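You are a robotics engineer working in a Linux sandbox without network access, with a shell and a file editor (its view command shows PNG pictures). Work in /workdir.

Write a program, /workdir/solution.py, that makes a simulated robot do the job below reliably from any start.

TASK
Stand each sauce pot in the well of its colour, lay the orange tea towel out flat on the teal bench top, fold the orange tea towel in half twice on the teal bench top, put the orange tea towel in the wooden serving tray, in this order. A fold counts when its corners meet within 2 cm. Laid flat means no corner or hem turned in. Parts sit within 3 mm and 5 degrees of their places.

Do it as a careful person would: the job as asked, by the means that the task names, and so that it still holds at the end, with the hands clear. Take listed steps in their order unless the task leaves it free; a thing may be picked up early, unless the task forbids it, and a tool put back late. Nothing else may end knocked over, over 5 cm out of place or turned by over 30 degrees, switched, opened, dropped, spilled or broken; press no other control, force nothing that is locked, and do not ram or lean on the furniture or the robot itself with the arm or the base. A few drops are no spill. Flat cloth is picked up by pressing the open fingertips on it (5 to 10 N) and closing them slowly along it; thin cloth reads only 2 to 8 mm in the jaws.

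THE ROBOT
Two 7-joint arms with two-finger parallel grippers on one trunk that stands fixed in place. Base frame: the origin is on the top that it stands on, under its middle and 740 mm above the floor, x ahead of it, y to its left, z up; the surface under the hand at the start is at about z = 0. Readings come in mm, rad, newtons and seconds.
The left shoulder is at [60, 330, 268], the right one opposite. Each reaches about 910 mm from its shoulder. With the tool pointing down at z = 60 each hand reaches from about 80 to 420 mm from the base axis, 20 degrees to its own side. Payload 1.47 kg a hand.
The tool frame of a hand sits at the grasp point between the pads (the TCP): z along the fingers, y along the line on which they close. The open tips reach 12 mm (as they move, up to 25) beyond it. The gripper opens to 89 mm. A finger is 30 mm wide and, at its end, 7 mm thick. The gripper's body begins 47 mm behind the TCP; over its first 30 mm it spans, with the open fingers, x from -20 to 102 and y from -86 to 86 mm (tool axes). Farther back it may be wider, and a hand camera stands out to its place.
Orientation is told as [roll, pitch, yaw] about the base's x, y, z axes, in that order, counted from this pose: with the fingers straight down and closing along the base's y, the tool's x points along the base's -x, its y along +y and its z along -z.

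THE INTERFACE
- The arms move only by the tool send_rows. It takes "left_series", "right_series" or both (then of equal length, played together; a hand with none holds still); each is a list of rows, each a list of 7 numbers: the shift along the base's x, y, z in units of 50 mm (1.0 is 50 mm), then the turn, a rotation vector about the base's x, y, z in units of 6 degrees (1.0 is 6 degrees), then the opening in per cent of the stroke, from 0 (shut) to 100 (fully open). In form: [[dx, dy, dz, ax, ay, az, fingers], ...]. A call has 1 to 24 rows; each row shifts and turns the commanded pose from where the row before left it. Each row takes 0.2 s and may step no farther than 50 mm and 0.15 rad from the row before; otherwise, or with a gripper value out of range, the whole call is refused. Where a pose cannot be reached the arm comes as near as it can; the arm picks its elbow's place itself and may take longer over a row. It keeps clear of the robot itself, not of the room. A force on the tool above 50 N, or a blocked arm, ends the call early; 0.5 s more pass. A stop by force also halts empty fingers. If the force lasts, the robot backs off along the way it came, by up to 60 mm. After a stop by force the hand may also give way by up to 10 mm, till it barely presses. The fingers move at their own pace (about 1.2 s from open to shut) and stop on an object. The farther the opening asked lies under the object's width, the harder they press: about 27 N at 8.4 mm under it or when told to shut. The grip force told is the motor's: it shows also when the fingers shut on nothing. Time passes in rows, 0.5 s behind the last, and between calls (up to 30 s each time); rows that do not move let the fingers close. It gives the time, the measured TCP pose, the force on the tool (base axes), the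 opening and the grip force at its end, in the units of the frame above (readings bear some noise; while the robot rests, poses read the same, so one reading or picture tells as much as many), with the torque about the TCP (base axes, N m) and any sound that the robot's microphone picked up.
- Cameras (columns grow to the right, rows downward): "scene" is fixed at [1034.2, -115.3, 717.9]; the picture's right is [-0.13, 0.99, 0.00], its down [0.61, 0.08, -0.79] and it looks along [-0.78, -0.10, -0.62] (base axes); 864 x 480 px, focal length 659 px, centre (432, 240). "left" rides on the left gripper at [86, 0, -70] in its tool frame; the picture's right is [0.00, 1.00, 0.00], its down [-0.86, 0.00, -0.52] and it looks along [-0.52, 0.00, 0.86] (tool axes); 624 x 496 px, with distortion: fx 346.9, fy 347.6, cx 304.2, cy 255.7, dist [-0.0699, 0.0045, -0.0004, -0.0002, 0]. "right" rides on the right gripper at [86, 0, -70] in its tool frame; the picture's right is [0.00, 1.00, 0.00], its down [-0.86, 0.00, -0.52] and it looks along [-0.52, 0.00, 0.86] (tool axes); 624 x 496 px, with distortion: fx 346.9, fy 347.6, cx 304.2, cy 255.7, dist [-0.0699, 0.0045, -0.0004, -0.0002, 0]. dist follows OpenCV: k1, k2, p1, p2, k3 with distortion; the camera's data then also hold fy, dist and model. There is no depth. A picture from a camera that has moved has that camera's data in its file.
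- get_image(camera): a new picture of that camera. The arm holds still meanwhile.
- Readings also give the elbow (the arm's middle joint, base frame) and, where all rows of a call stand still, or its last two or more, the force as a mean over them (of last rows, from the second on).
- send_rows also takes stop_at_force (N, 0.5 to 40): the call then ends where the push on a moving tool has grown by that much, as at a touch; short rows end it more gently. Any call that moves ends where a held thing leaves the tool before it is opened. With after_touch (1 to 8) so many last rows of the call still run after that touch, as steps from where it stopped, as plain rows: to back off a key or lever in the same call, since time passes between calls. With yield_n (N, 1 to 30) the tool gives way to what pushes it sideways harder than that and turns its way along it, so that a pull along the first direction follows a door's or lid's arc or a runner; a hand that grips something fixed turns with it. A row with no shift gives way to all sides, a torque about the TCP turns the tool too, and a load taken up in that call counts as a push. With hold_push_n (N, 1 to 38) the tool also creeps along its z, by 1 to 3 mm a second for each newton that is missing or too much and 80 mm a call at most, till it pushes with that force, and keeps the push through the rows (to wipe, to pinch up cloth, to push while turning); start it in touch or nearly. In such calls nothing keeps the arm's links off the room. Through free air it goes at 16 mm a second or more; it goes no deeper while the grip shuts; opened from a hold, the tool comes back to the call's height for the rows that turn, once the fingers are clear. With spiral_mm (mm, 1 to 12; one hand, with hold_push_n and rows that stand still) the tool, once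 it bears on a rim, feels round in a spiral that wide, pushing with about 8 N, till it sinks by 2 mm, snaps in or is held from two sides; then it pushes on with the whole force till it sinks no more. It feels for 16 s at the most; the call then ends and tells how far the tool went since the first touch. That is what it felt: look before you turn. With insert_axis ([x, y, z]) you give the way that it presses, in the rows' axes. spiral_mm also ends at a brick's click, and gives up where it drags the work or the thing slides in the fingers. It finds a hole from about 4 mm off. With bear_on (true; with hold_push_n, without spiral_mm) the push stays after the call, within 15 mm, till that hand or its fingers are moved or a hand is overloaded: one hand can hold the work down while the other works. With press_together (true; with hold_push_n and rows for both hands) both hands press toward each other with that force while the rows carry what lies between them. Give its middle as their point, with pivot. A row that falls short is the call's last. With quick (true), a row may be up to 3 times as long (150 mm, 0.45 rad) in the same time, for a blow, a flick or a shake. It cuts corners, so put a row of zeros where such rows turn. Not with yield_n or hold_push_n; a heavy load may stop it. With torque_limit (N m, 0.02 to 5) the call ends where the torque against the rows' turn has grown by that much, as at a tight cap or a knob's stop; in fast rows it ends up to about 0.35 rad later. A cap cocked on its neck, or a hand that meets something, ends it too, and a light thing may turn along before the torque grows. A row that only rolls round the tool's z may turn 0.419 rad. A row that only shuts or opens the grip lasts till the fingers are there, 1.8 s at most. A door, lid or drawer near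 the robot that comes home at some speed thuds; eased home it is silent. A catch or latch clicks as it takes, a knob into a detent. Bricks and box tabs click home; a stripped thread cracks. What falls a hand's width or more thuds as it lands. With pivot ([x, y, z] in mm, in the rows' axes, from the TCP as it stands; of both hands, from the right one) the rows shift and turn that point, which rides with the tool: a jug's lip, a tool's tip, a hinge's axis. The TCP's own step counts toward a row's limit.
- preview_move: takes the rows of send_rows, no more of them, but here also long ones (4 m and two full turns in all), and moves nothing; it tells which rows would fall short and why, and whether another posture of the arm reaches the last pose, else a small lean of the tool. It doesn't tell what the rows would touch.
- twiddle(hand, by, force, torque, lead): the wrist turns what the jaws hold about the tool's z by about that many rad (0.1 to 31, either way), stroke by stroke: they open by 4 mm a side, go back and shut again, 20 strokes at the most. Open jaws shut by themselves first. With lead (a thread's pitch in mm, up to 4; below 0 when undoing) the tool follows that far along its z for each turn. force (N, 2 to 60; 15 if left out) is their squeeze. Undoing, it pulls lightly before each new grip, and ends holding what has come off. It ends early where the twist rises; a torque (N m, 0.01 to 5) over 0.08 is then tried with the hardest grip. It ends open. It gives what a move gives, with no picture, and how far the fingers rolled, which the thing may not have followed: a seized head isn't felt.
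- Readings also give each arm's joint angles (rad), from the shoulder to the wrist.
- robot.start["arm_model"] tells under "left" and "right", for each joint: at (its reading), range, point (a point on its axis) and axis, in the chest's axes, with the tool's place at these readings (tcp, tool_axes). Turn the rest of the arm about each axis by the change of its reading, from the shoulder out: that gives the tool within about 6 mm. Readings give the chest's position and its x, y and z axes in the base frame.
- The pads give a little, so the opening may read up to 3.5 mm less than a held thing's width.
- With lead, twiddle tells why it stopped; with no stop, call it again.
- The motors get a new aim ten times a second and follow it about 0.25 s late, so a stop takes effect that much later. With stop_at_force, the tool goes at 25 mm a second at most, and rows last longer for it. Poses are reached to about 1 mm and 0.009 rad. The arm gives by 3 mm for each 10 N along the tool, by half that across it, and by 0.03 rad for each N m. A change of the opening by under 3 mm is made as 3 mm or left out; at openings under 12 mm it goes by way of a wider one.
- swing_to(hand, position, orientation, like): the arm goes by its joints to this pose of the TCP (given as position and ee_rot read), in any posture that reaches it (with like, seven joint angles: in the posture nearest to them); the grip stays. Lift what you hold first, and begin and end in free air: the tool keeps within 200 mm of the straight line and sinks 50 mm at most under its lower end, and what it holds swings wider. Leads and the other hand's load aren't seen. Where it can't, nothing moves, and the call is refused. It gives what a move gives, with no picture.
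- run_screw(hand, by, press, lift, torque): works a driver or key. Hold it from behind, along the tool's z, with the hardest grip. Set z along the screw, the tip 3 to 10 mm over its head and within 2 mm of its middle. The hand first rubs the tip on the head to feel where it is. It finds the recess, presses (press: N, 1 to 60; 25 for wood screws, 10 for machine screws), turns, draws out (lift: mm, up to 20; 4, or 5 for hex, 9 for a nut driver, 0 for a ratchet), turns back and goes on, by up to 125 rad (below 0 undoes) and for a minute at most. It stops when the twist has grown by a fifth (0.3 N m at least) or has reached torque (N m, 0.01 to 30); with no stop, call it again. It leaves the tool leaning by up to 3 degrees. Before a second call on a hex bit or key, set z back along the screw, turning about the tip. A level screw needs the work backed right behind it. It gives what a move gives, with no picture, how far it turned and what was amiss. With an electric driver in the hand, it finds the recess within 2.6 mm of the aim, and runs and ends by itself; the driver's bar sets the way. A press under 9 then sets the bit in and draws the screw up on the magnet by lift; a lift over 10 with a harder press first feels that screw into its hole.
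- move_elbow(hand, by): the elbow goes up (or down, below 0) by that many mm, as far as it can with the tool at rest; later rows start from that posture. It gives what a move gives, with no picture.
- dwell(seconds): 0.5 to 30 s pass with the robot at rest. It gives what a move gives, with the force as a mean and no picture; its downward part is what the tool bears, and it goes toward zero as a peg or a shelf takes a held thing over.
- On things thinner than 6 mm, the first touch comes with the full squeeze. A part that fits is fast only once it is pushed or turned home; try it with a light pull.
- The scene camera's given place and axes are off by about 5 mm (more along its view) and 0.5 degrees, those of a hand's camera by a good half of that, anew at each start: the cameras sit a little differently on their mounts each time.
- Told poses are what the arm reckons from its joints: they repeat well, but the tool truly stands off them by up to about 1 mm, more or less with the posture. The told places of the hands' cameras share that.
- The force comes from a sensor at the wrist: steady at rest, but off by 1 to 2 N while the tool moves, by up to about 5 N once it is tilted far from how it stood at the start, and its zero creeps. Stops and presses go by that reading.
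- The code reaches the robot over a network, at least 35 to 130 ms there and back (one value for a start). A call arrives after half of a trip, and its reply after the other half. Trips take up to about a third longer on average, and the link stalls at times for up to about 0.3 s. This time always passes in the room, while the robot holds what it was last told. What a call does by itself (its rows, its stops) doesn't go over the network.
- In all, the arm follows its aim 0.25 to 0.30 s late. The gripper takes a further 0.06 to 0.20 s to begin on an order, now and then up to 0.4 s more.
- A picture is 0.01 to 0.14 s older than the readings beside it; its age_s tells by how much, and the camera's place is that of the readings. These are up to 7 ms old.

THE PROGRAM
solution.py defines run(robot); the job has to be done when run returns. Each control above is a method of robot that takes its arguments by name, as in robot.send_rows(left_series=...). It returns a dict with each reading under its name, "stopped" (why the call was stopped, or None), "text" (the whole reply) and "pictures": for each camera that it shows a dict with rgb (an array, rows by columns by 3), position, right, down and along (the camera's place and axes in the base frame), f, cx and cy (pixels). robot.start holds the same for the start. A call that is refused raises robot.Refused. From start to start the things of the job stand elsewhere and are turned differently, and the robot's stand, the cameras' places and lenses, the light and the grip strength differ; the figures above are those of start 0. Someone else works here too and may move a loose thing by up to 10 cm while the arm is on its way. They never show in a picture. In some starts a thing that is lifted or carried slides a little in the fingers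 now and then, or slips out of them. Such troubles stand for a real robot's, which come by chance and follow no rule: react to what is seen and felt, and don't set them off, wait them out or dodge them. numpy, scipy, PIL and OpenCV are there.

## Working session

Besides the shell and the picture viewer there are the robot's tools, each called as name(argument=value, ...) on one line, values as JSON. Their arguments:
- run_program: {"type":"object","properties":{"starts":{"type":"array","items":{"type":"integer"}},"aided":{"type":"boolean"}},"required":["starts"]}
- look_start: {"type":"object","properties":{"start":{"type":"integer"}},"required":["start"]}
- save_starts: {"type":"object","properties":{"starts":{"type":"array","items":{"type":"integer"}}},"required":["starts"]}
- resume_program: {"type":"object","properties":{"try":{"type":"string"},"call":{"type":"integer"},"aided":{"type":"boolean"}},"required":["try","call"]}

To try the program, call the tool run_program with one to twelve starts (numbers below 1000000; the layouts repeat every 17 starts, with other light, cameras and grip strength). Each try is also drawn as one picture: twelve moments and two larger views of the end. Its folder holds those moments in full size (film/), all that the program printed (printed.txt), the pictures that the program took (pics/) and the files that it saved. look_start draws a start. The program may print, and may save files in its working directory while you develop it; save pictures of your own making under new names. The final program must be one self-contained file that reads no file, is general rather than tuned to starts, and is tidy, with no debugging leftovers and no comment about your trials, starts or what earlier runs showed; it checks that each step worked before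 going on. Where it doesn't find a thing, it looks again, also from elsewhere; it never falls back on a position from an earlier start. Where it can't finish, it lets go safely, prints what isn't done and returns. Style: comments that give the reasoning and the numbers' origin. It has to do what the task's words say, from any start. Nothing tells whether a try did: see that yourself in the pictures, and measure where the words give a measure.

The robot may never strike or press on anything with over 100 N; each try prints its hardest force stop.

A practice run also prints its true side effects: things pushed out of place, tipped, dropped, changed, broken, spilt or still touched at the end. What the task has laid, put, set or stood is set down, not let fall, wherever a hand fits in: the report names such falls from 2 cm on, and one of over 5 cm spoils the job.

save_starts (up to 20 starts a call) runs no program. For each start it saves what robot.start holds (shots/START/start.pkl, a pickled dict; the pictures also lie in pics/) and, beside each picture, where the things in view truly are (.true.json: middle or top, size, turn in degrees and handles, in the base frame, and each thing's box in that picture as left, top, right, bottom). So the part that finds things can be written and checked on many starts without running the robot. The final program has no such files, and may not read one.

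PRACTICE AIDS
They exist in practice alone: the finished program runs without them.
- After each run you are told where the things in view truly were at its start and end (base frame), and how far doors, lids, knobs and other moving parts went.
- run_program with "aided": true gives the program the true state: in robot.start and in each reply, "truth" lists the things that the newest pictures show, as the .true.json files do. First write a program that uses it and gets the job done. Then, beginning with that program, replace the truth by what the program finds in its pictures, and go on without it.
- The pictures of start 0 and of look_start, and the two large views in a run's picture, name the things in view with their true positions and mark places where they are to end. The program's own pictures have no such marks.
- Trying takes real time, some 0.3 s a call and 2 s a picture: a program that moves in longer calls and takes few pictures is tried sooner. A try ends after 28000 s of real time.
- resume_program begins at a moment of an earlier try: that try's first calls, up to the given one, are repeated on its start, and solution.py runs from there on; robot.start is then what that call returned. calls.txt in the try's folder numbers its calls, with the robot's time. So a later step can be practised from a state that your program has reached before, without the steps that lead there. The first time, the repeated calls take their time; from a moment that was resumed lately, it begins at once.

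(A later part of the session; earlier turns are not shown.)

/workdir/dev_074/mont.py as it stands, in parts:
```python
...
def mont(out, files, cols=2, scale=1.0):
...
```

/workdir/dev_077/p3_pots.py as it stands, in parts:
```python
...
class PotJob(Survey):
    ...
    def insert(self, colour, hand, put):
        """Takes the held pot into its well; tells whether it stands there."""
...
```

```bash
cd /workdir; python3 dev/sm.py 077; grep -l Traceback runs/077_*/log.txt; grep -h -E "ELBOW|FENCE" runs/077_start93/log.txt | head -20
```

```text
84 (16) area[354,-356]|.21H+(.47)K-<35,35/45>|.69L+|.73L-<35,35/45>|.90d|.92d|.96d
   S1@499
   S2@546 (3 7) F lift11.6
   S2@594 F lift3.2|.26H|.33T+(.42)|.49L-<35,0/45>|.78d|.86d|.93d|.93d|.93?d|.94L+|.78L-<35,35/45>|.92d|.95d|.96d|.96d
   S1@1084
   S2@1134 (11 2) F lift5.1~ GIVEUP time 1214
85 (0) area[384,-403]|.17H|.28T+(.48)K-<15,35/45>|.76L+|.77L|.72d|.88d|.97?d
   S1@642
   S2@685 (7 7) F lift4.8
   S3@760 (17) C C C h5.1 land (18) END 860 {31 [[216,-30,7],[220,-16,18],[2 871
86 (1) area[358,-260]|.21H+(.54)K-<35,35/45>|.86d|.92d|.95d|.95d
   S1@388
   S2@430 (6 9) F lift4.4
   S3@503 (21) C C h5.2 land (20)|.23H+(.48)K-<35,35/45>|.39H+(.44)K-<35,35/45>|.68H+(.48)K-<35,35/45>|.85d|.94?d|.91?d|.88L-<35,35/45>|.87d GIVEUP time 1177
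87 (2) area[369,-364]|.23H+(.52)K-<25,35/45>|.88d|.88d|.90L+|.71L-<25,35/45>|.80d|.83d|.96d
   S1@567
   S2@610 (2 6) F lift6.8|.25H|.32T~+(.52)K-<25,35/45>|.56H+(.48)K-<25,35/45>|.88d|.92d|.97d
   S1@1037
   S2@1078 (2 3) F lift12.1
   S2@1124 F lift3.2 GIVEUP time 1188
88 (3) area[365,-367]|.25H+(.53)K-<25,35/45>|.91d|.93d|.94d|.95d
   S1@438
   S2@486 (6 12) F lift4.5|.26H+(.47)K-<25,35/45>|.74H+(.50)|.53H|.24H+(.46)K-<25,35/45>|.41H+(.51)K-<25,35/45>|.38H+(.36)|.38H+(.31) GIVEUP time 1203
90 (5) area[328,-242]|.27H+(.47)K-<35,35/45>|.40H+(.30)K-<35,35/45>|.35H+(.51)K-<35,35/45>|.39H+(.41)K-<35,35/45>|.38H+(.41)K-<35,35/45>|.41H+(.44)K-<35,35/45>|.34H+(.35)K-<35,35/45>|.34H+(.48)K-<35,35/45>|.40H+(.49)K-<35,35/45> GIVEUP time 1278
91 (6) area[358,-352]|.23H|.24T+(.49)K-<35,35/45>|.88d|.92d
   S1@431
   S2@475 (6 10) F lift4
   S3@549 (22) C C h5.6 land (22) END 642 {28 [[201,105,7],[206,124,16],[2 649
93 (8) ZZZZ!area[369,-381]|.26H+(.48)K-<25,35/45>|.79L-<25,35/45>|.70L+|.60L-<25,35/45>|.86d|.88d|.89L+|.70L-<25,35/45>|.84d|.91d|.92d|.96c
   S1@816
   S2@857 (8 13) F lift5.5
   S3@934 (15) C C C h4 land (13) END 1040 {23 [[155,173,12],[156,174,8],[ 1046
94 (9) area[365,-256]|.22H+(.52)K-<35,35/45>|.89d|.96d
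   S1@293
   S2@329 (4 4) F lift4.5
   S3@404 (24) C C C h5.1 land (24) END 506 {29 [[271,515,13],[280,509,8],[2 513
96 (11) area[372,-208]|.19H|.29T+(.51)K-<35,0/45>|.86?d|.93???d|.93d|.94c|.95c|.95d|.95?L+|.78L-<35,0/45>|.92d|.96d|.99c|1.00d|1.00c|1.00Lo-|.99c
   S1@752
   S2@794 (2 15) F lift3.1~
   S3@874 (29) C C h3.6 land (394)~|.22H+(.45)K-<35,35/45>|.90d|.88d GIVEUP time 1164
97 (12) area[325,-256]|.26H+(.42)|.46H|.30T+(.47)K-<35,35/45>|.65L+|.75L~|.73d|.89d|.96d|.95c|.96Lo-~|.84?d|.83d|.84L+|.73L-<35,35/45>|.88????d|.93?c|.93?H+(.52)K-<35,35/45>|.87????d|.94c|.94Lo-~|.82d|.82d|.83L+|.77L-<35,35/45>|.86?d GIVEUP time 1171
98 (13) area[306,-319]|.25H+(.34)K-<35,35/45>|.71L+|.69L-<35,0/45>|.93d
   S1@446
   S2@485 (3 5) F lift10.8
   S2@528 F lift3.6|.26H|.27T|.25T|.23T+(.51)K-<35,35/45>|.82d|.82d|.90d|.93?d|.96c
   S1@926
   S2@972 (5 18) F lift11.1
   S2@1015 F lift3.6
   S3@1076 (27) C C C h5.7 land GIVEUP time 1163
   FENCE right -180 -232 [110,-42,213] [100,-31,213]
   FENCE right -180 -217 [109,-42,213] [102,-36,213]
   FENCE right -180 -249 [111,-42,213] [102,-24,213]
   FENCE right -35.7 -209 [166,-590,132] [177,-182,89]
```

```bash
cd /workdir; cat dev/f2.py | head -40; for s in 84 85 86 87 88 91 93 94 96 98; do echo "== $s"; grep -E -A12 "^FOLD" runs/077_start$s/log.txt | grep -E "^FOLD|lifted|scene|packet|SPREAD" | sed -E 's/^  scene //' | cut -c1-150; done
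```

```text
import sys,glob,re,json,numpy as np
for d in sorted(sum((glob.glob('/workdir/runs/%s_*/log.txt'%r) for r in sys.argv[1:]),[])):
    L=open(d).read().split('\n')
    for i,l in enumerate(L):
        if not l.startswith('FOLD') or l.startswith('FOLD ()'): continue
        v=[np.array(json.loads(x),float) for x in re.findall(r'(\[[^\[\]]*\])',l)][-2:]
        way=(v[1]-v[0])/np.linalg.norm(v[1]-v[0]); out=[]; op=''
        for m in L[i+1:i+16]:
            if m.startswith(('STATE','FOLD')): break
            if m.startswith('  pinch'): op=m.split()[-2]
            if m.startswith('  scene'):
                t=re.search(r'(\[\[.*?\]\])',m)
                if not t: continue
                C=np.array(json.loads(t.group(1)),float)
                if not out: k=(C[:,:2]@way).argsort()[::-1]; far=k[:2] if abs(k[0]-k[1])!=2 else k[:2]; held=k[2:]; held=np.sort(held); op+=' '+m.split()[-1]
                s=(C[:,:2]-v[1])@way
                out.append('far %3.0f %3.0f held %4.0f/%-2.0f %4.0f/%-2.0f'%(s[far[0]],s[far[1]],s[held[0]]-s[far].mean(),C[held[0],2],s[held[1]]-s[far].mean(),C[held[1],2]))
        if out: print(d[14:25],'%-12s'%op.replace(')',''),' | '.join(out))
== 84
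FOLD (2.37 right) [341,-576] [341,-180] 559
  lifted 11.6
FOLD (2.36 right) [341,-592] [338,-198] 594
  lifted 3.2
#52 392 {42 [[398,-257,19],[394,-211,5],[391,-207,1],[400,-266,15]] 0.25} (39.5 3.2)
#53 395 {39 [[386,-184,10],[397,-210,5],[393,-207,1],[400,-209,13]] 0.27} (39.5 43.5)
#54 401 {38 [[386,-183,7],[398,-210,4],[394,-206,1],[402,-208,11]] 0.27} (39.5 88.7)
#55 407 {37 [[385,-181,7],[397,-208,4],[394,-205,1],[402,-205,11]] 0.27} (39.5 88.7)
#56 413 {33 [[386,-181,7],[399,-208,4],[395,-205,1],[404,-205,7]] 0.27} (39.5 88.7)
FOLD (2.36 right) [341,-573] [342,-177] 1148
  lifted 5.1
#100 731 {45 [[382,-263,9],[404,-185,1],[405,-183,2],[385,-232,45]] 0.25} (39.5 5.1)
#101 734 {33 [[376,-243,33],[406,-185,1],[406,-184,2],[403,-173,1]] 0.26} (39.5 44.1)
#102 741 {24 [[413,-177,24],[410,-178,1],[411,-176,2],[408,-165,1]] 0.26} (39.5 88.7)
#103 747 {25 [[412,-174,25],[410,-177,1],[411,-175,2],[408,-164,1]] 0.26} (39.5 88.7)
#104 753 {20 [[415,-167,13],[411,-175,1],[412,-173,2],[412,-162,3]] 0.27} (39.5 88.7)
== 85
FOLD (2.29 right) [368,-585] [372,-186] 697
  lifted 4.8
#65 455 {35 [[434,-193,1],[432,-262,12],[436,-259,19],[437,-198,2]] 0.26} (39.9 4.8)
#66 458 {24 [[435,-193,1],[439,-213,21],[435,-184,7],[438,-198,3]] 0.26} (39.9 43.5)
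#67 464 {22 [[436,-191,1],[441,-200,16],[437,-182,3],[439,-196,2]] 0.27} (39.9 88.8)
#68 470 {22 [[436,-189,1],[440,-196,15],[436,-180,3],[438,-195,2]] 0.27} (39.9 88.8)
#69 476 {22 [[437,-189,1],[442,-193,12],[439,-179,3],[440,-194,2]] 0.27} (39.9 88.8)
  packet [2.13,2.01] [4.97,4.02] 6.96 0.823 0.893
== 86
FOLD (2.48 right) [348,-478] [344,-81] 441
  lifted 4.4
#49 312 {35 [[405,-145,20],[410,-92,2],[409,-83,1],[402,-147,17]] 0.25} (39.6 4.4)
#50 315 {27 [[400,-76,9],[411,-91,2],[409,-83,1],[404,-95,12]] 0.26} (39.6 43.6)
#51 321 {24 [[402,-73,7],[413,-89,2],[411,-80,1],[409,-92,10]] 0.26} (39.6 88.4)
#52 327 {24 [[402,-71,4],[412,-86,2],[410,-78,1],[409,-89,8]] 0.26} (39.6 88.8)
#53 333 {23 [[402,-68,2],[413,-85,2],[411,-77,1],[411,-87,6]] 0.27} (39.6 88.4)
  packet [8.8,4.0] [12.8,-2.9] 12.2 0.816 0.804
== 87
FOLD (2.32 right) [358,-584] [358,-186] 622
  lifted 6.8
#57 419 {40 [[415,-260,29],[432,-204,3],[431,-198,1],[412,-261,16]] 0.25} (39.6 3.2)
#58 422 {30 [[420,-267,8],[432,-203,3],[431,-198,1],[420,-265,8]] 0.25} (39.6 43.2)
#59 428 {27 [[421,-180,2],[433,-202,3],[432,-197,1],[425,-200,15]] 0.26} (39.6 88.7)
#60 434 {27 [[421,-179,2],[433,-201,3],[432,-195,1],[426,-197,17]] 0.27} (39.6 88.7)
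#61 440 {25 [[423,-178,4],[434,-200,3],[433,-195,1],[428,-196,12]] 0.28} (39.6 88.7)
  packet [6.1,3.5] [13.0,-0.0] 17.7 0.794 0.828
FOLD (2.33 right) [356,-582] [356,-185] 1091
  lifted 12.1
FOLD (2.31 right) [359,-599] [356,-204] 1124
  lifted 3.2
#92 719 {41 [[417,-220,9],[410,-281,24],[415,-280,11],[415,-218,8]] 0.25} (40 3.2)
#93 722 {27 [[418,-220,7],[414,-199,14],[418,-216,16],[416,-217,7]] 0.26} (40 43.9)
#94 728 {21 [[420,-220,6],[417,-198,9],[422,-211,10],[419,-217,6]] 0.27} (40 88.7)
#95 734 {21 [[420,-218,5],[416,-195,8],[421,-208,10],[418,-214,5]] 0.27} (40 88.4)
#96 740 {21 [[420,-217,5],[417,-195,7],[421,-208,8],[418,-214,5]] 0.27} (40 88.7)
== 88
FOLD (2.34 right) [352,-587] [350,-188] 498
  lifted 4.5
#46 319 {36 [[412,-245,11],[417,-202,5],[418,-191,1],[405,-267,10]] 0.26} (39.5 4.5)
#47 322 {25 [[402,-180,16],[417,-202,5],[419,-191,1],[414,-209,22]] 0.27} (39.5 43.7)
#48 328 {25 [[403,-179,12],[418,-203,5],[419,-192,1],[417,-204,10]] 0.27} (39.5 88.8)
#49 334 {25 [[402,-179,13],[418,-202,5],[419,-191,1],[416,-201,9]] 0.27} (39.5 88.8)
#50 340 {24 [[403,-176,9],[419,-201,4],[419,-190,1],[417,-201,7]] 0.27} (39.5 88.5)
== 91
FOLD (2.37 right) [345,-572] [347,-171] 486
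  lifted 4
#47 322 {37 [[409,-175,2],[402,-249,8],[399,-252,13],[413,-180,2]] 0.26} (40 4)
#48 325 {25 [[409,-175,1],[407,-190,21],[407,-166,13],[413,-180,2]] 0.27} (40 44)
#49 331 {25 [[410,-174,1],[413,-185,11],[409,-164,3],[414,-179,2]] 0.27} (40 88.8)
#50 337 {24 [[409,-173,1],[413,-183,11],[408,-163,3],[413,-178,2]] 0.26} (40 88.8)
#51 343 {24 [[410,-173,1],[414,-183,11],[409,-163,3],[414,-178,2]] 0.26} (40 88.8)
  packet [0.82,2.0] [11.0,-1.9] 5.93 0.857 0.898
== 93
FOLD (2.32 right) [356,-602] [356,-203] 870
  lifted 5.5
#86 583 {33 [[419,-259,32],[416,-219,3],[418,-207,1],[416,-278,23]] 0.25} (39.5 5.5)
#87 586 {22 [[417,-213,11],[418,-217,3],[419,-207,1],[421,-221,22]] 0.26} (39.5 43.5)
#88 592 {19 [[420,-210,9],[420,-213,3],[420,-204,1],[423,-214,19]] 0.26} (39.5 88.8)
#89 598 {16 [[419,-208,6],[421,-209,3],[420,-203,1],[424,-210,14]] 0.26} (39.5 88.8)
#90 604 {16 [[420,-207,5],[422,-208,2],[420,-202,1],[424,-210,13]] 0.26} (39.5 88.5)
  packet [4.83,3.57] [7.1,-7.6] 3.12 0.913 0.918
== 94
FOLD (2.5 right) [348,-478] [353,-79] 341
  lifted 4.5
#40 252 {37 [[418,-146,22],[415,-91,2],[414,-86,1],[410,-157,10]] 0.25} (40 4.5)
#41 255 {26 [[413,-72,4],[417,-91,2],[415,-87,1],[418,-96,16]] 0.26} (40 43.5)
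#42 261 {24 [[415,-72,5],[418,-90,2],[416,-86,1],[421,-92,10]] 0.27} (40 88.8)
#43 267 {24 [[414,-69,6],[417,-88,2],[415,-83,1],[421,-89,11]] 0.27} (40 88.3)
#44 273 {23 [[414,-67,2],[417,-87,2],[415,-82,1],[421,-88,10]] 0.27} (40 88.8)
  packet [6.5,3.5] [13.0,-2.0] 13.5 0.833 0.743
== 96
FOLD (2.62 right) [358,-429] [356,-29] 806
  lifted 3.1
#72 507 {41 [[416,-43,2],[409,-88,41],[381,-116,23],[415,-42,1]] 0.24} (39.6 3.1)
#73 510 {35 [[417,-43,2],[410,-24,1],[402,-85,28],[415,-42,1]] 0.25} (39.6 43.2)
#74 516 {21 [[422,-43,2],[422,-24,1],[405,-16,12],[420,-42,1]] 0.27} (39.6 88.8)
#75 523 {23 [[422,-40,2],[421,-20,1],[408,-15,12],[420,-39,1]] 0.27} (39.6 88.8)
#76 529 {22 [[422,-38,3],[421,-16,1],[410,-12,7],[420,-38,1]] 0.27} (39.6 88.8)
  packet [-1.57,1.58] [-7.7,3.7] 6.01 0.873 0.884
== 98
FOLD (2.41 right) [332,-539] [332,-144] 496
  lifted 10.8
FOLD (2.4 right) [331,-554] [330,-159] 528
  lifted 3.6
#47 357 {38 [[389,-222,16],[388,-174,5],[387,-173,1],[391,-231,13]] 0.24} (39.9 3.6)
#48 360 {26 [[384,-152,12],[390,-174,2],[387,-173,1],[393,-176,19]] 0.27} (39.9 43.5)
#49 366 {25 [[384,-150,2],[390,-173,2],[388,-172,1],[396,-171,13]] 0.27} (39.9 88.8)
#50 372 {25 [[384,-148,1],[390,-172,2],[388,-171,1],[395,-169,13]] 0.27} (39.9 88.8)
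#51 378 {24 [[385,-148,3],[390,-172,2],[389,-172,1],[396,-168,9]] 0.27} (39.9 88.8)
FOLD (2.44 right) [327,-540] [332,-141] 984
  lifted 11.1
FOLD (2.39 right) [326,-546] [331,-158] 1015
  lifted 3.6
#88 668 {39 [[398,-222,23],[389,-180,16],[387,-171,1],[376,-232,8]] 0.24} (39.6 3.6)
#89 671 {38 [[393,-156,14],[393,-176,5],[388,-171,1],[375,-199,31]] 0.25} (39.6 43.5)
#90 677 {28 [[393,-155,7],[393,-176,3],[388,-171,1],[382,-184,28]] 0.26} (39.6 88.8)
#91 683 {28 [[393,-154,7],[394,-175,4],[388,-170,1],[382,-182,28]] 0.26} (39.6 88.8)
#92 689 {22 [[393,-153,4],[394,-175,3],[389,-170,1],[390,-173,22]] 0.26} (39.6 88.8)
  packet [0.51,3.65] [13.0,-0.0] 6.23 0.799 0.807
```

```bash
cd /workdir; cat dev/rp.py | head -20; for s in 86 88 91 93 94; do grep -E "^SPREAD 2|close|balance" runs/077_start$s/log.txt | cut -c1-260| head -6; done; python3 dev/rp.py 077_start94 3 0.8 39 40 41 42 44 46
```

```text
import sys,glob; sys.path.insert(0,'/workdir/dev')
from o1 import *
F=sorted(glob.glob('/workdir/runs/%s/pics/*.png'%sys.argv[1]),key=lambda f:int(f.split('/')[-1].split('_')[0]))
F=[f for f in F if "/000_" not in f][int(__import__("os").environ.get("S",0)):]
I=[int(a) for a in sys.argv[4:]] or range(1,len(F)+1)
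ims=[]
for i in I:
    im=cv2.resize(cv2.imread(F[i-1]),None,fx=float(sys.argv[3]),fy=float(sys.argv[3]),interpolation=cv2.INTER_AREA); cv2.putText(im,'#%d'%i,(4,14),0,.5,(0,255,255),1); ims.append(im)
mont('/workdir/v/a.png',ims,int(sys.argv[2]))
SPREAD 2 (6 9) [[411,-480,7],[410,-88,2],[408,-79,1],[409,-475,4]]
  close 2 #46 right {10 [[411,-480,7],[410,-88,2],[408,-79,1],[409,-475,4]] 0.52}
  close 2 #47 right {10 [[411,-480,7],[410,-88,2],[408,-79,1],[409,-475,4]] 0.52}
  balance 55/1.50:-0.12(16) 52/1.54:-0.02(19) 46/1.55:0.06(19) 41/1.53:-0.11(18) 35/1.57:-0.03(17) 31/1.58:-0.15(18) 25/1.63:-0.26(18) 20/1.72:-0.24(18) 15/1.81:-0.02(17)
  close 3 #55 right {23 [[402,-68,2],[413,-85,2],[411,-77,1],[411,-87,6]] 0.27}
  close 4 #69 left {35 [[326,509,10],[332,499,8],[326,504,7],[337,493,15]] 0.26}
SPREAD 2 (6 12) [[417,-588,3],[415,-195,4],[417,-184,1],[416,-582,1]]
  close 2 #43 right {10 [[417,-588,3],[415,-195,4],[417,-184,1],[416,-582,1]] 0.52}
  close 2 #44 right {10 [[417,-588,3],[415,-195,4],[417,-184,1],[416,-582,1]] 0.52}
  balance 56/1.50:-0.19(18) 51/1.57:-0.20(19) 45/1.64:-0.24(18) 40/1.72:-0.08(16) 34/1.75:0.21(19) 29/1.68:0.33(18) 24/1.56:0.33(18) 19/1.45:0.13(18) 15/1.40:-0.59(17)
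SPREAD 2 (6 10) [[409,-171,1],[409,-563,1],[412,-573,1],[413,-176,2]]
  close 2 #44 right {8 [[409,-171,1],[409,-563,1],[412,-573,1],[413,-176,2]] 0.53}
  close 2 #45 right {8 [[409,-171,1],[409,-563,1],[412,-573,1],[413,-176,2]] 0.53}
  balance 56/1.50:-0.10(19) 51/1.53:-0.09(17) 46/1.57:-0.10(17) 40/1.60:-0.12(16) 34/1.65:0.01(16) 30/1.64:-0.01(18) 25/1.64:0.28(18) 19/1.54:-0.17(18) 14/1.60:-0.72(16)
  close 3 #53 right {24 [[410,-173,1],[414,-183,11],[409,-163,3],[414,-178,2]] 0.26}
  close 4 #67 left {28 [[201,105,7],[206,124,16],[201,104,13],[201,111,8]] 0.26}
SPREAD 2 (8 13) [[422,-597,9],[422,-215,3],[424,-202,1],[422,-599,1]]
  close 2 #83 right {14 [[422,-597,9],[422,-215,3],[424,-202,1],[422,-599,1]] 0.52}
  close 2 #84 right {14 [[422,-597,9],[422,-215,3],[424,-202,1],[422,-599,1]] 0.52}
  balance 56/1.50:-0.36(16) 51/1.63:-0.03(18) 46/1.64:-0.08(17) 37/1.67:-0.21(18) 34/1.74:-0.20(18) 28/1.81:-0.15(18) 24/1.86:0.04(17) 18/1.85:-0.35(17) 18/1.97:0.37(17)
  close 3 #92 right {16 [[420,-207,5],[422,-208,2],[420,-202,1],[424,-210,13]] 0.26}
  close 4 #108 left {23 [[155,173,12],[156,174,8],[157,170,7],[155,176,18]] 0.27}
SPREAD 2 (4 4) [[417,-477,2],[416,-85,2],[415,-81,1],[414,-474,1]]
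  close 2 #37 right {9 [[417,-477,2],[416,-85,2],[415,-81,1],[414,-474,1]] 0.51}
  close 2 #38 right {9 [[417,-477,2],[416,-85,2],[415,-81,1],[414,-474,1]] 0.51}
  balance 56/1.50:-0.17(16) 51/1.56:-0.15(18) 42/1.61:-0.19(19) 38/1.68:-0.27(18) 33/1.77:-0.22(18) 28/1.84:-0.14(18) 24/1.89:-0.20(17) 18/1.96:-0.05(18) 14/1.98:0.03(17)
  close 3 #46 right {23 [[414,-67,2],[417,-87,2],[415,-82,1],[421,-88,10]] 0.27}
  close 4 #62 left {29 [[271,515,13],[280,509,8],[274,508,7],[293,508,18]] 0.27}
```

View /workdir/v/a.png

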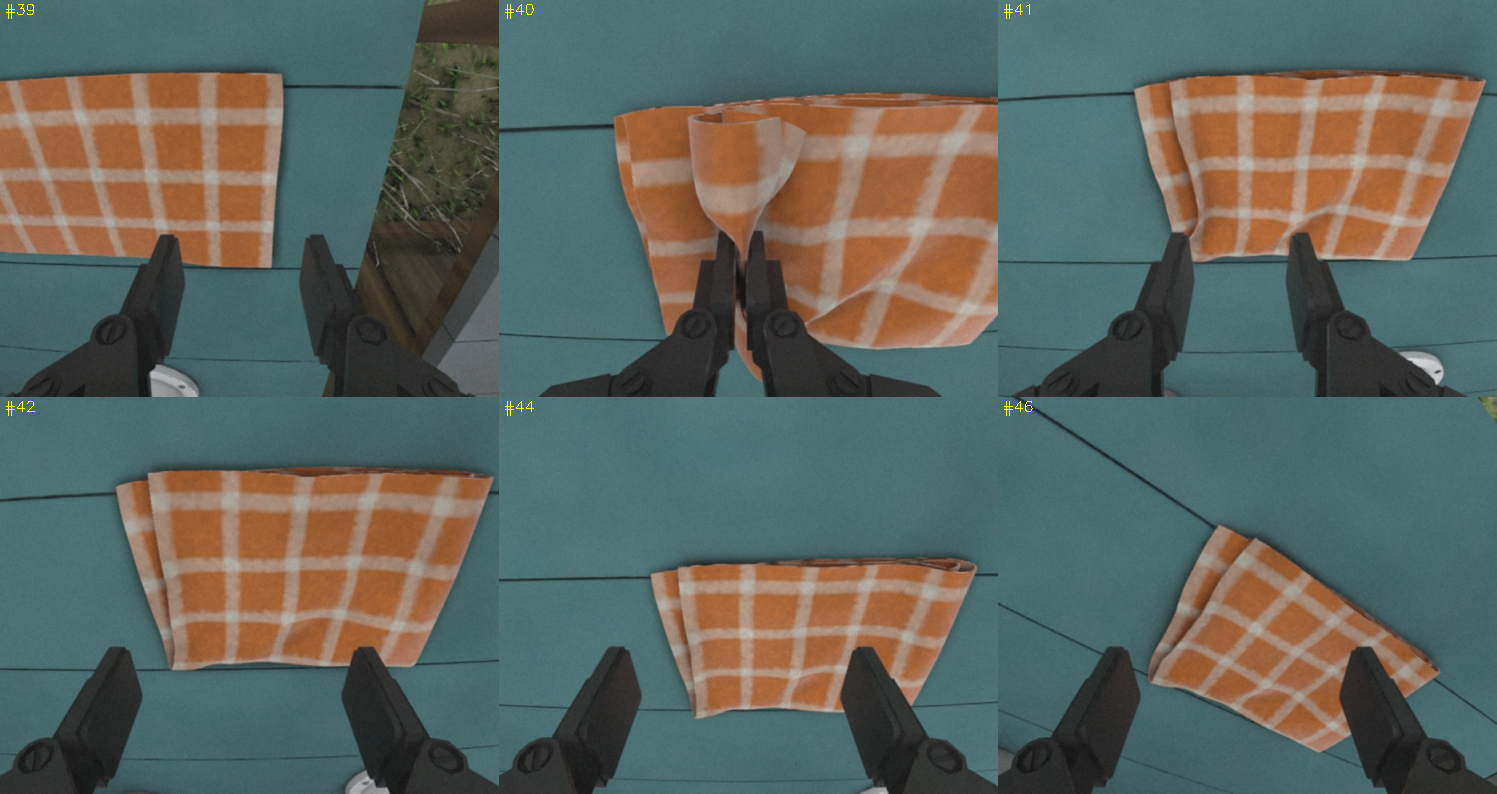

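```bash
cd /workdir; cat > dev/f3.py <<'EOF'
import sys,glob,re,json,numpy as np
for d in sorted(sum((glob.glob('/workdir/runs/%s_*/log.txt'%r) for r in sys.argv[1:]),[])):
    L=open(d).read().split('\n'); C0=None
    for i,l in enumerate(L):
        t=re.search(r'\{(\d+) (\[\[.*?\]\])',l)
        if t and l.startswith('  pic'): C0=np.array(json.loads(t.group(2)),float)
        if not l.startswith('FOLD') or l.startswith('FOLD ()') or C0 is None: continue
        v=[np.array(json.loads(x),float) for x in re.findall(r'(\[[^\[\]]*\])',l)][-2:]
        way=(v[1]-v[0])/np.linalg.norm(v[1]-v[0]); op='';C=None;bal=''
        for m in L[i+1:i+22]:
            if m.startswith(('STATE','FOLD')): break
            if m.startswith('  lifted'): op=m.split()[1]
            if m.startswith('  balance'): bal=np.mean([float(x) for x in re.findall(r':(-?[0-9.]+)',m)][-4:])
            t=re.search(r'\{(\d+) (\[\[.*?\]\])',m)
            if t and m.startswith(('  pic','  scene')): C=np.array(json.loads(t.group(2)),float); top=t.group(1)
        if C is None or not op or float(op)>7.5: continue
        s0=C0[:,:2]@way; far=np.argsort(s0)[2:]; fl,fu=far[np.argsort(C0[far,2]+C[far,2]*.5)]
        mate={0:1,1:0,2:3,3:2}; hl,hu=mate[fl],mate[fu]
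        s=C[:,:2]@way-v[1]@way; x=C[:,:2]@[way[1],-way[0]]; x-=x[fl]
        print(d[14:25],'op %-4s'%op,'bal %5.2f'%(bal or 0),'before: up-low held %3.0f far %3.0f'%(s0[hu]-s0[hl],s0[fu]-s0[fl]),'| after: L1 %3.0f L2 %3.0f L3 %3.0f top %3.0f  d %3.0f'%(s[fl],s[fu],s[hu],s[hl],s[hu]-s[hl]),' x %3.0f %3.0f %3.0f  z %2.0f %2.0f topz'%(x[fu],x[hu],x[hl],C[hu,2],C[hl,2]),top,'spread %.0f'%max(np.linalg.norm(p-q) for p in C for q in C))
EOF
python3 dev/f3.py 06? 07?
```

```text
074_start68 op 3.6  bal  0.08 before: up-low held   1 far   1 | after: L1  45 L2  46 L3  68 top  49  d  19  x  -0  -2  -6  z  3  6 topz 24 spread 23
074_start74 op 4.4  bal -0.10 before: up-low held  -5 far  -5 | after: L1  12 L2   7 L3  18 top   0  d  17  x   3  -6  -2  z  9 16 topz 25 spread 19
074_start77 op 4    bal -0.28 before: up-low held  -0 far  -4 | after: L1 -13 L2 -17 L3   3 top  -2  d   5  x   2  -3  -8  z  2 13 topz 20 spread 21
074_start81 op 4.4  bal -0.20 before: up-low held   3 far  -2 | after: L1   1 L2  -1 L3  18 top  -2  d  20  x   1  -2  -3  z  4 12 topz 20 spread 22
074_start83 op 3.7  bal -0.05 before: up-low held   2 far -11 | after: L1  -0 L2  -4 L3  -1 top  -3  d   2  x   2  -2   1  z  5  5 topz 22 spread 6
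075_start35 op 5.1  bal -0.10 before: up-low held   6 far  10 | after: L1  -0 L2   7 L3  -9 top   6  d -15  x  -4  -4  -5  z 12  9 topz 24 spread 19
076_start35 op 4.3  bal -0.12 before: up-low held  -6 far -10 | after: L1   3 L2  -3 L3  10 top  -0  d  10  x   5  -1   1  z  4 13 topz 21 spread 14
077_start84 op 3.2  bal -0.14 before: up-low held  -2 far  -4 | after: L1  -7 L2 -10 L3  17 top  -8  d  24  x   4  -9   9  z  7  7 topz 33 spread 30
077_start84 op 5.1  bal -0.09 before: up-low held   5 far   2 | after: L1   2 L2   4 L3  15 top  10  d   5  x   1   1   4  z  3 13 topz 20 spread 15
077_start85 op 4.8  bal -0.19 before: up-low held  -6 far  -6 | after: L1  -2 L2  -7 L3   8 top  -6  d  14  x   3   2   5  z  3 12 topz 22 spread 17
077_start86 op 4.4  bal -0.17 before: up-low held  -5 far  -9 | after: L1   3 L2  -5 L3  12 top  -7  d  19  x   2  -9  -0  z  2  6 topz 23 spread 21
077_start87 op 6.8  bal -0.13 before: up-low held   1 far  -6 | after: L1  -9 L2 -14 L3   8 top -10  d  18  x   1 -10  -5  z  4 12 topz 25 spread 25
077_start87 op 3.2  bal -0.17 before: up-low held  -5 far  -3 | after: L1 -10 L2 -13 L3   9 top  -4  d  13  x   2  -1   3  z  7  8 topz 21 spread 22
077_start88 op 4.5  bal  0.05 before: up-low held  -6 far -11 | after: L1  -2 L2 -13 L3  12 top -13  d  25  x  -0 -16  -2  z  9  7 topz 24 spread 30
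077_start91 op 4    bal -0.15 before: up-low held -10 far  -5 | after: L1  -2 L2  -7 L3   8 top -12  d  20  x   4  -1   4  z  3 11 topz 24 spread 22
077_start93 op 5.5  bal -0.02 before: up-low held   2 far -13 | after: L1   1 L2  -5 L3  -4 top  -7  d   3  x   2   0   4  z  5 13 topz 16 spread 15
077_start94 op 4.5  bal -0.09 before: up-low held  -3 far  -4 | after: L1  -2 L2  -7 L3  13 top  -8  d  21  x   2  -1   6  z  2 10 topz 23 spread 24
077_start96 op 3.1  bal  0.18 before: up-low held   7 far  -1 | after: L1  -9 L2  -9 L3  13 top  17  d  -4  x   2   1 -10  z  1  7 topz 22 spread 29
077_start98 op 3.6  bal -0.24 before: up-low held  -4 far  -2 | after: L1 -13 L2 -13 L3  11 top  -9  d  20  x   1  -4   7  z  3  9 topz 24 spread 25
077_start98 op 3.6  bal -0.13 before: up-low held -22 far -10 | after: L1 -11 L2 -16 L3   6 top -14  d  20  x   5   4   1  z  4 22 topz 22 spread 27
```

```bash
cd /workdir; cat > dev/z1.py <<'EOF'
import sys,glob,cv2,numpy as np
sys.path.insert(0,'/workdir/dev')
from o1 import mont
ims=[]
for a in sys.argv[1:]:
    r,i=a.split(':')
    F=sorted(glob.glob('/workdir/runs/%s/pics/*.png'%r),key=lambda f:int(f.split('/')[-1].split('_')[0])); F=[f for f in F if "/000_" not in f]
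    im=cv2.imread(F[int(i)-1]); h=cv2.cvtColor(im,cv2.COLOR_BGR2HSV); m=((h[...,0]<16)&(h[...,1]>130)&(h[...,2]>90)).astype(np.uint8); m=cv2.morphologyEx(m,cv2.MORPH_OPEN,np.ones((3,3),np.uint8))
    ys,xs=np.nonzero(m); x1=xs.max(); y0=ys.min()
    x0=min(max(x1-170,0),624-190); y0=max(y0-20,0)
    c=cv2.resize(im[y0:y0+70,x0:x0+190],None,fx=4,fy=4,interpolation=cv2.INTER_CUBIC); cv2.putText(c,a,(4,14),0,.5,(0,255,255),1); ims.append(c)
mont('/workdir/v/a.png',ims,2)
EOF
python3 dev/z1.py 077_start94:44 077_start93:90 077_start91:51 077_start84:104 077_start86:53 077_start96:76 077_start88:50 077_start85:69
```

```text
(no output)
```

View /workdir/v/a.png

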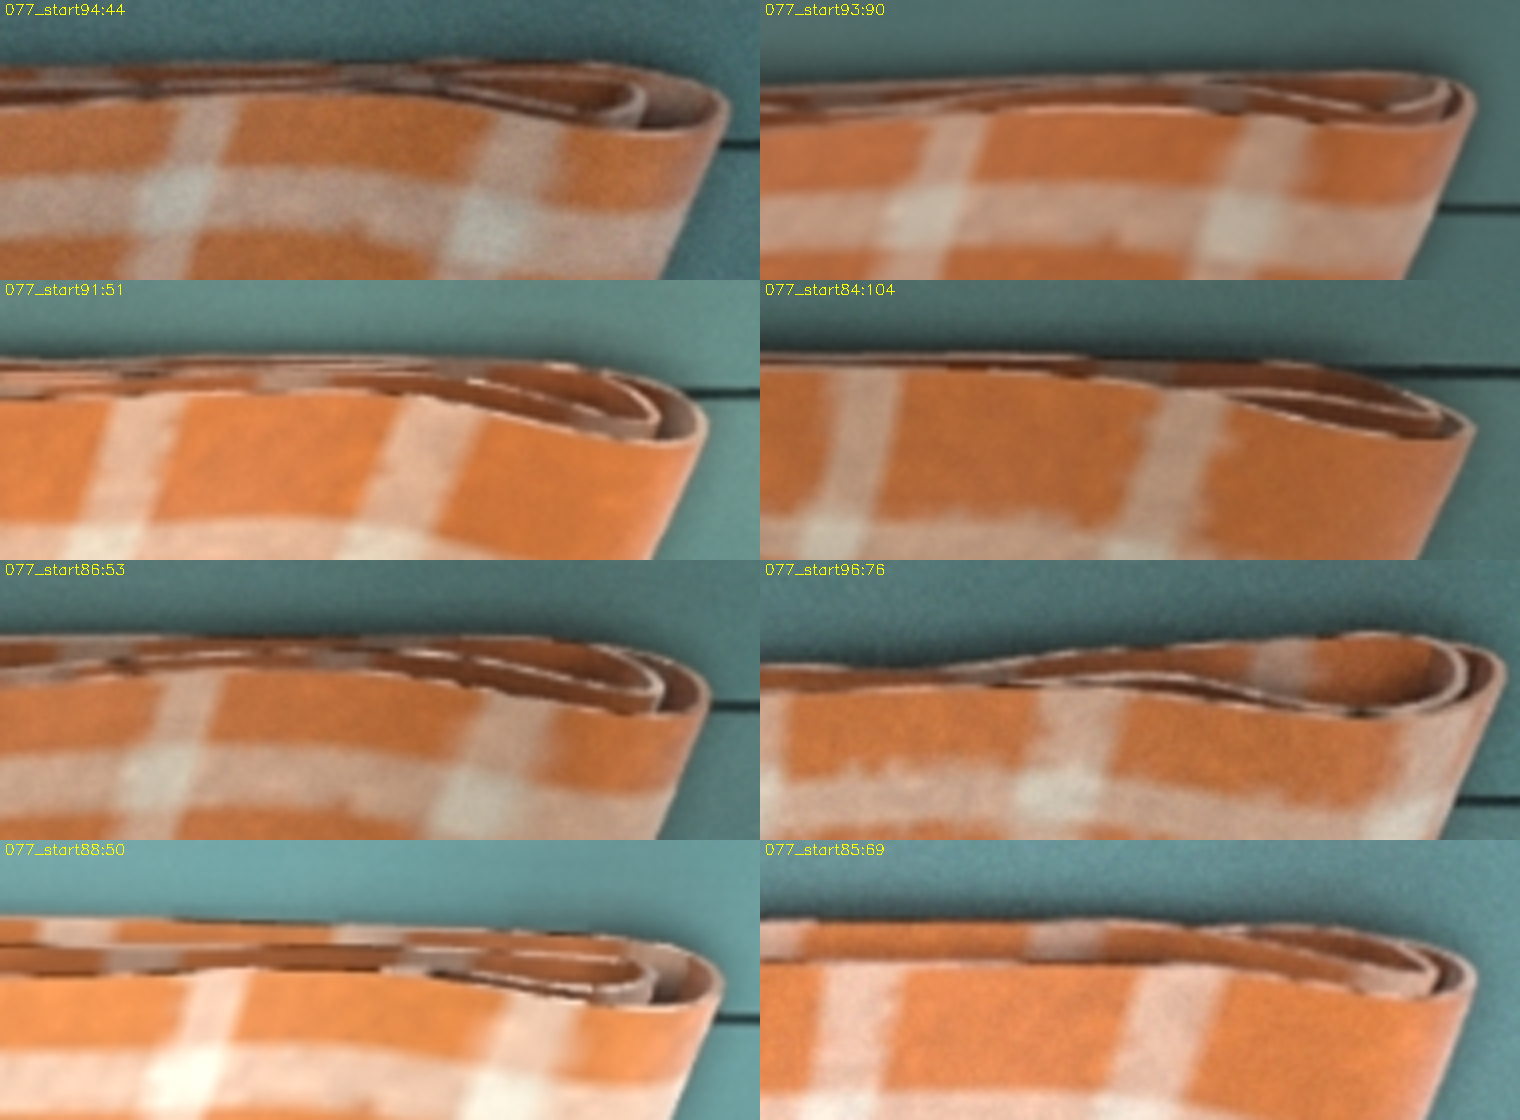

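```bash
cd /workdir; grep -n -E "STATE|span|next|length|lay " runs/077_start90/log.txt | cut -c1-130 | head -50; python3 dev/pk.py v/a.png 077_start90 0 60 2>&1 | tail -3; cat dev/pk.py
```

```text
9:relay green right [51,-225,55] 266 30 [181,-148,55] 236 79.3
20:relay red right [207,-255,55] 207 30 [212,-178,55] 225 148
30:STATE 0 202 
36:  length 332
40:  span 432 1 (3.6 2) 260
43:  lay 15 0
46:  next ([294,-416] [344,-386] True True) 362 144
49:FLATTEN next 293
50:  span 327 -1 (4.1 2.4) 299
51:  lay 0 0
58:STATE 0 323 
65:  length 255
69:  span 415 1 (2.8 4.1) 382
72:  lay 15 0
75:  next ([333,-390] [351,-378] True False) 322 105
78:FLATTEN next 412
79:  span 308 -1 (2.8 2) 419
80:  lay 0 0
86:STATE 0 443 
95:  length 389
99:  span 444 1 (3.6 2.4) 498
101:  lay 0 0
104:  next ([259,-371] [278,-359] True False) 348 163
107:FLATTEN next 527
108:  span 318 -1 (3.6 2.4) 533
109:  lay 0 0
116:STATE 0 560 
123:  length 344
127:  span 443 1 (4.1 3.2) 612
132:  lay 30 0
135:  next ([322,-399] [366,-383] True True) 342 131
138:FLATTEN next 647
139:  span 333 -1 (4.1 2.4) 654
140:  lay 0 0
147:STATE 0 680 
154:  length 341
158:  span 445 1 (3.2 3.6) 734
163:  lay 30 0
166:  next ([317,-416] [335,-404] True False) 359 136
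169:FLATTEN next 762
170:  span 321 -1 (3.2 2.4) 768
171:  lay 0 0
178:STATE 0 794 
184:  length 339
188:  span 444 1 (3.6 4.1) 856
193:  lay 30 0
196:  next ([316,-404] [335,-393] True False) 349 137
199:FLATTEN next 886
200:  span 314 -1 (3.6 2.4) 892
201:  lay 0 0
  File "/workdir/dev/mont.py", line 9, in mont
    H=max(i.shape[0] for i in ims); W=max(i.shape[1] for i in ims)
ValueError: max() iterable argument is empty
"""pk.py out RUN lo hi: for each KEEP, the picture then, and the next STATE picture"""
import sys,glob,re; sys.path.insert(0,'/workdir/dev')
from o1 import *
ims=[]
for d in sorted(glob.glob('/workdir/runs/%s_*'%sys.argv[2])):
    L=open(d+'/log.txt').read().split('\n')
    F=sorted((f for f in glob.glob(d+'/pics/*.png') if '/000_' not in f),key=lambda f:int(f.split('/')[-1].split('_')[0]))
    def im(l,txt,pts=()):
        f=F[int(re.search(r'#(\d+)',l).group(1))-1]; v=View(load(f)); s=.5
        i=cv2.resize(cv2.imread(f),None,fx=s,fy=s,interpolation=cv2.INTER_AREA)
        m=re.search(r'(\[\[.*?\]\])',l)
        for k,p in enumerate(json.loads(m.group(1)) if m else []): cv2.putText(i,str(k),tuple((v.project(np.array(p,float))*s).astype(int).tolist()),0,.45,(255,0,0),2)
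        for p in pts: cv2.circle(i,tuple((v.project(np.array(list(p)+[2.]))*s).astype(int).tolist()),4,(0,0,0),2)
        cv2.putText(i,txt,(2,12),0,.45,(255,255,255),1); return i[:170]
    for i,l in enumerate(L):
        if l.startswith('KEEP') and L[i+1].startswith('  next'):
            e=next(k for k in range(i,len(L)) if L[k].startswith(('STATE','GIVEUP','done')))
            pin=[json.loads(re.search(r'\[.*?\]',x).group())[:2] for x in L[i:e] if x.startswith('  pinch')]
            b=max(k for k in range(e) if L[k].startswith('  pic '))
            ims+=[im(L[i-1],d[-2:]+' '+L[i-1].split()[4]+' '+l.split()[1]+' '+' '.join(L[i+1].split()[-2:]),pin),im(L[b],'after' if pin else 'skipped')]
mont(sys.argv[1],ims[int(sys.argv[3]):int(sys.argv[4])],6)
```

```bash
cd /workdir; sed -i "s#'/workdir/runs/%s_\*'%sys.argv\[2\]#'/workdir/runs/%s*'%sys.argv[2]#" dev/pk.py; python3 dev/pk.py v/a.png 077 0 80
```

```text
(no output)
```

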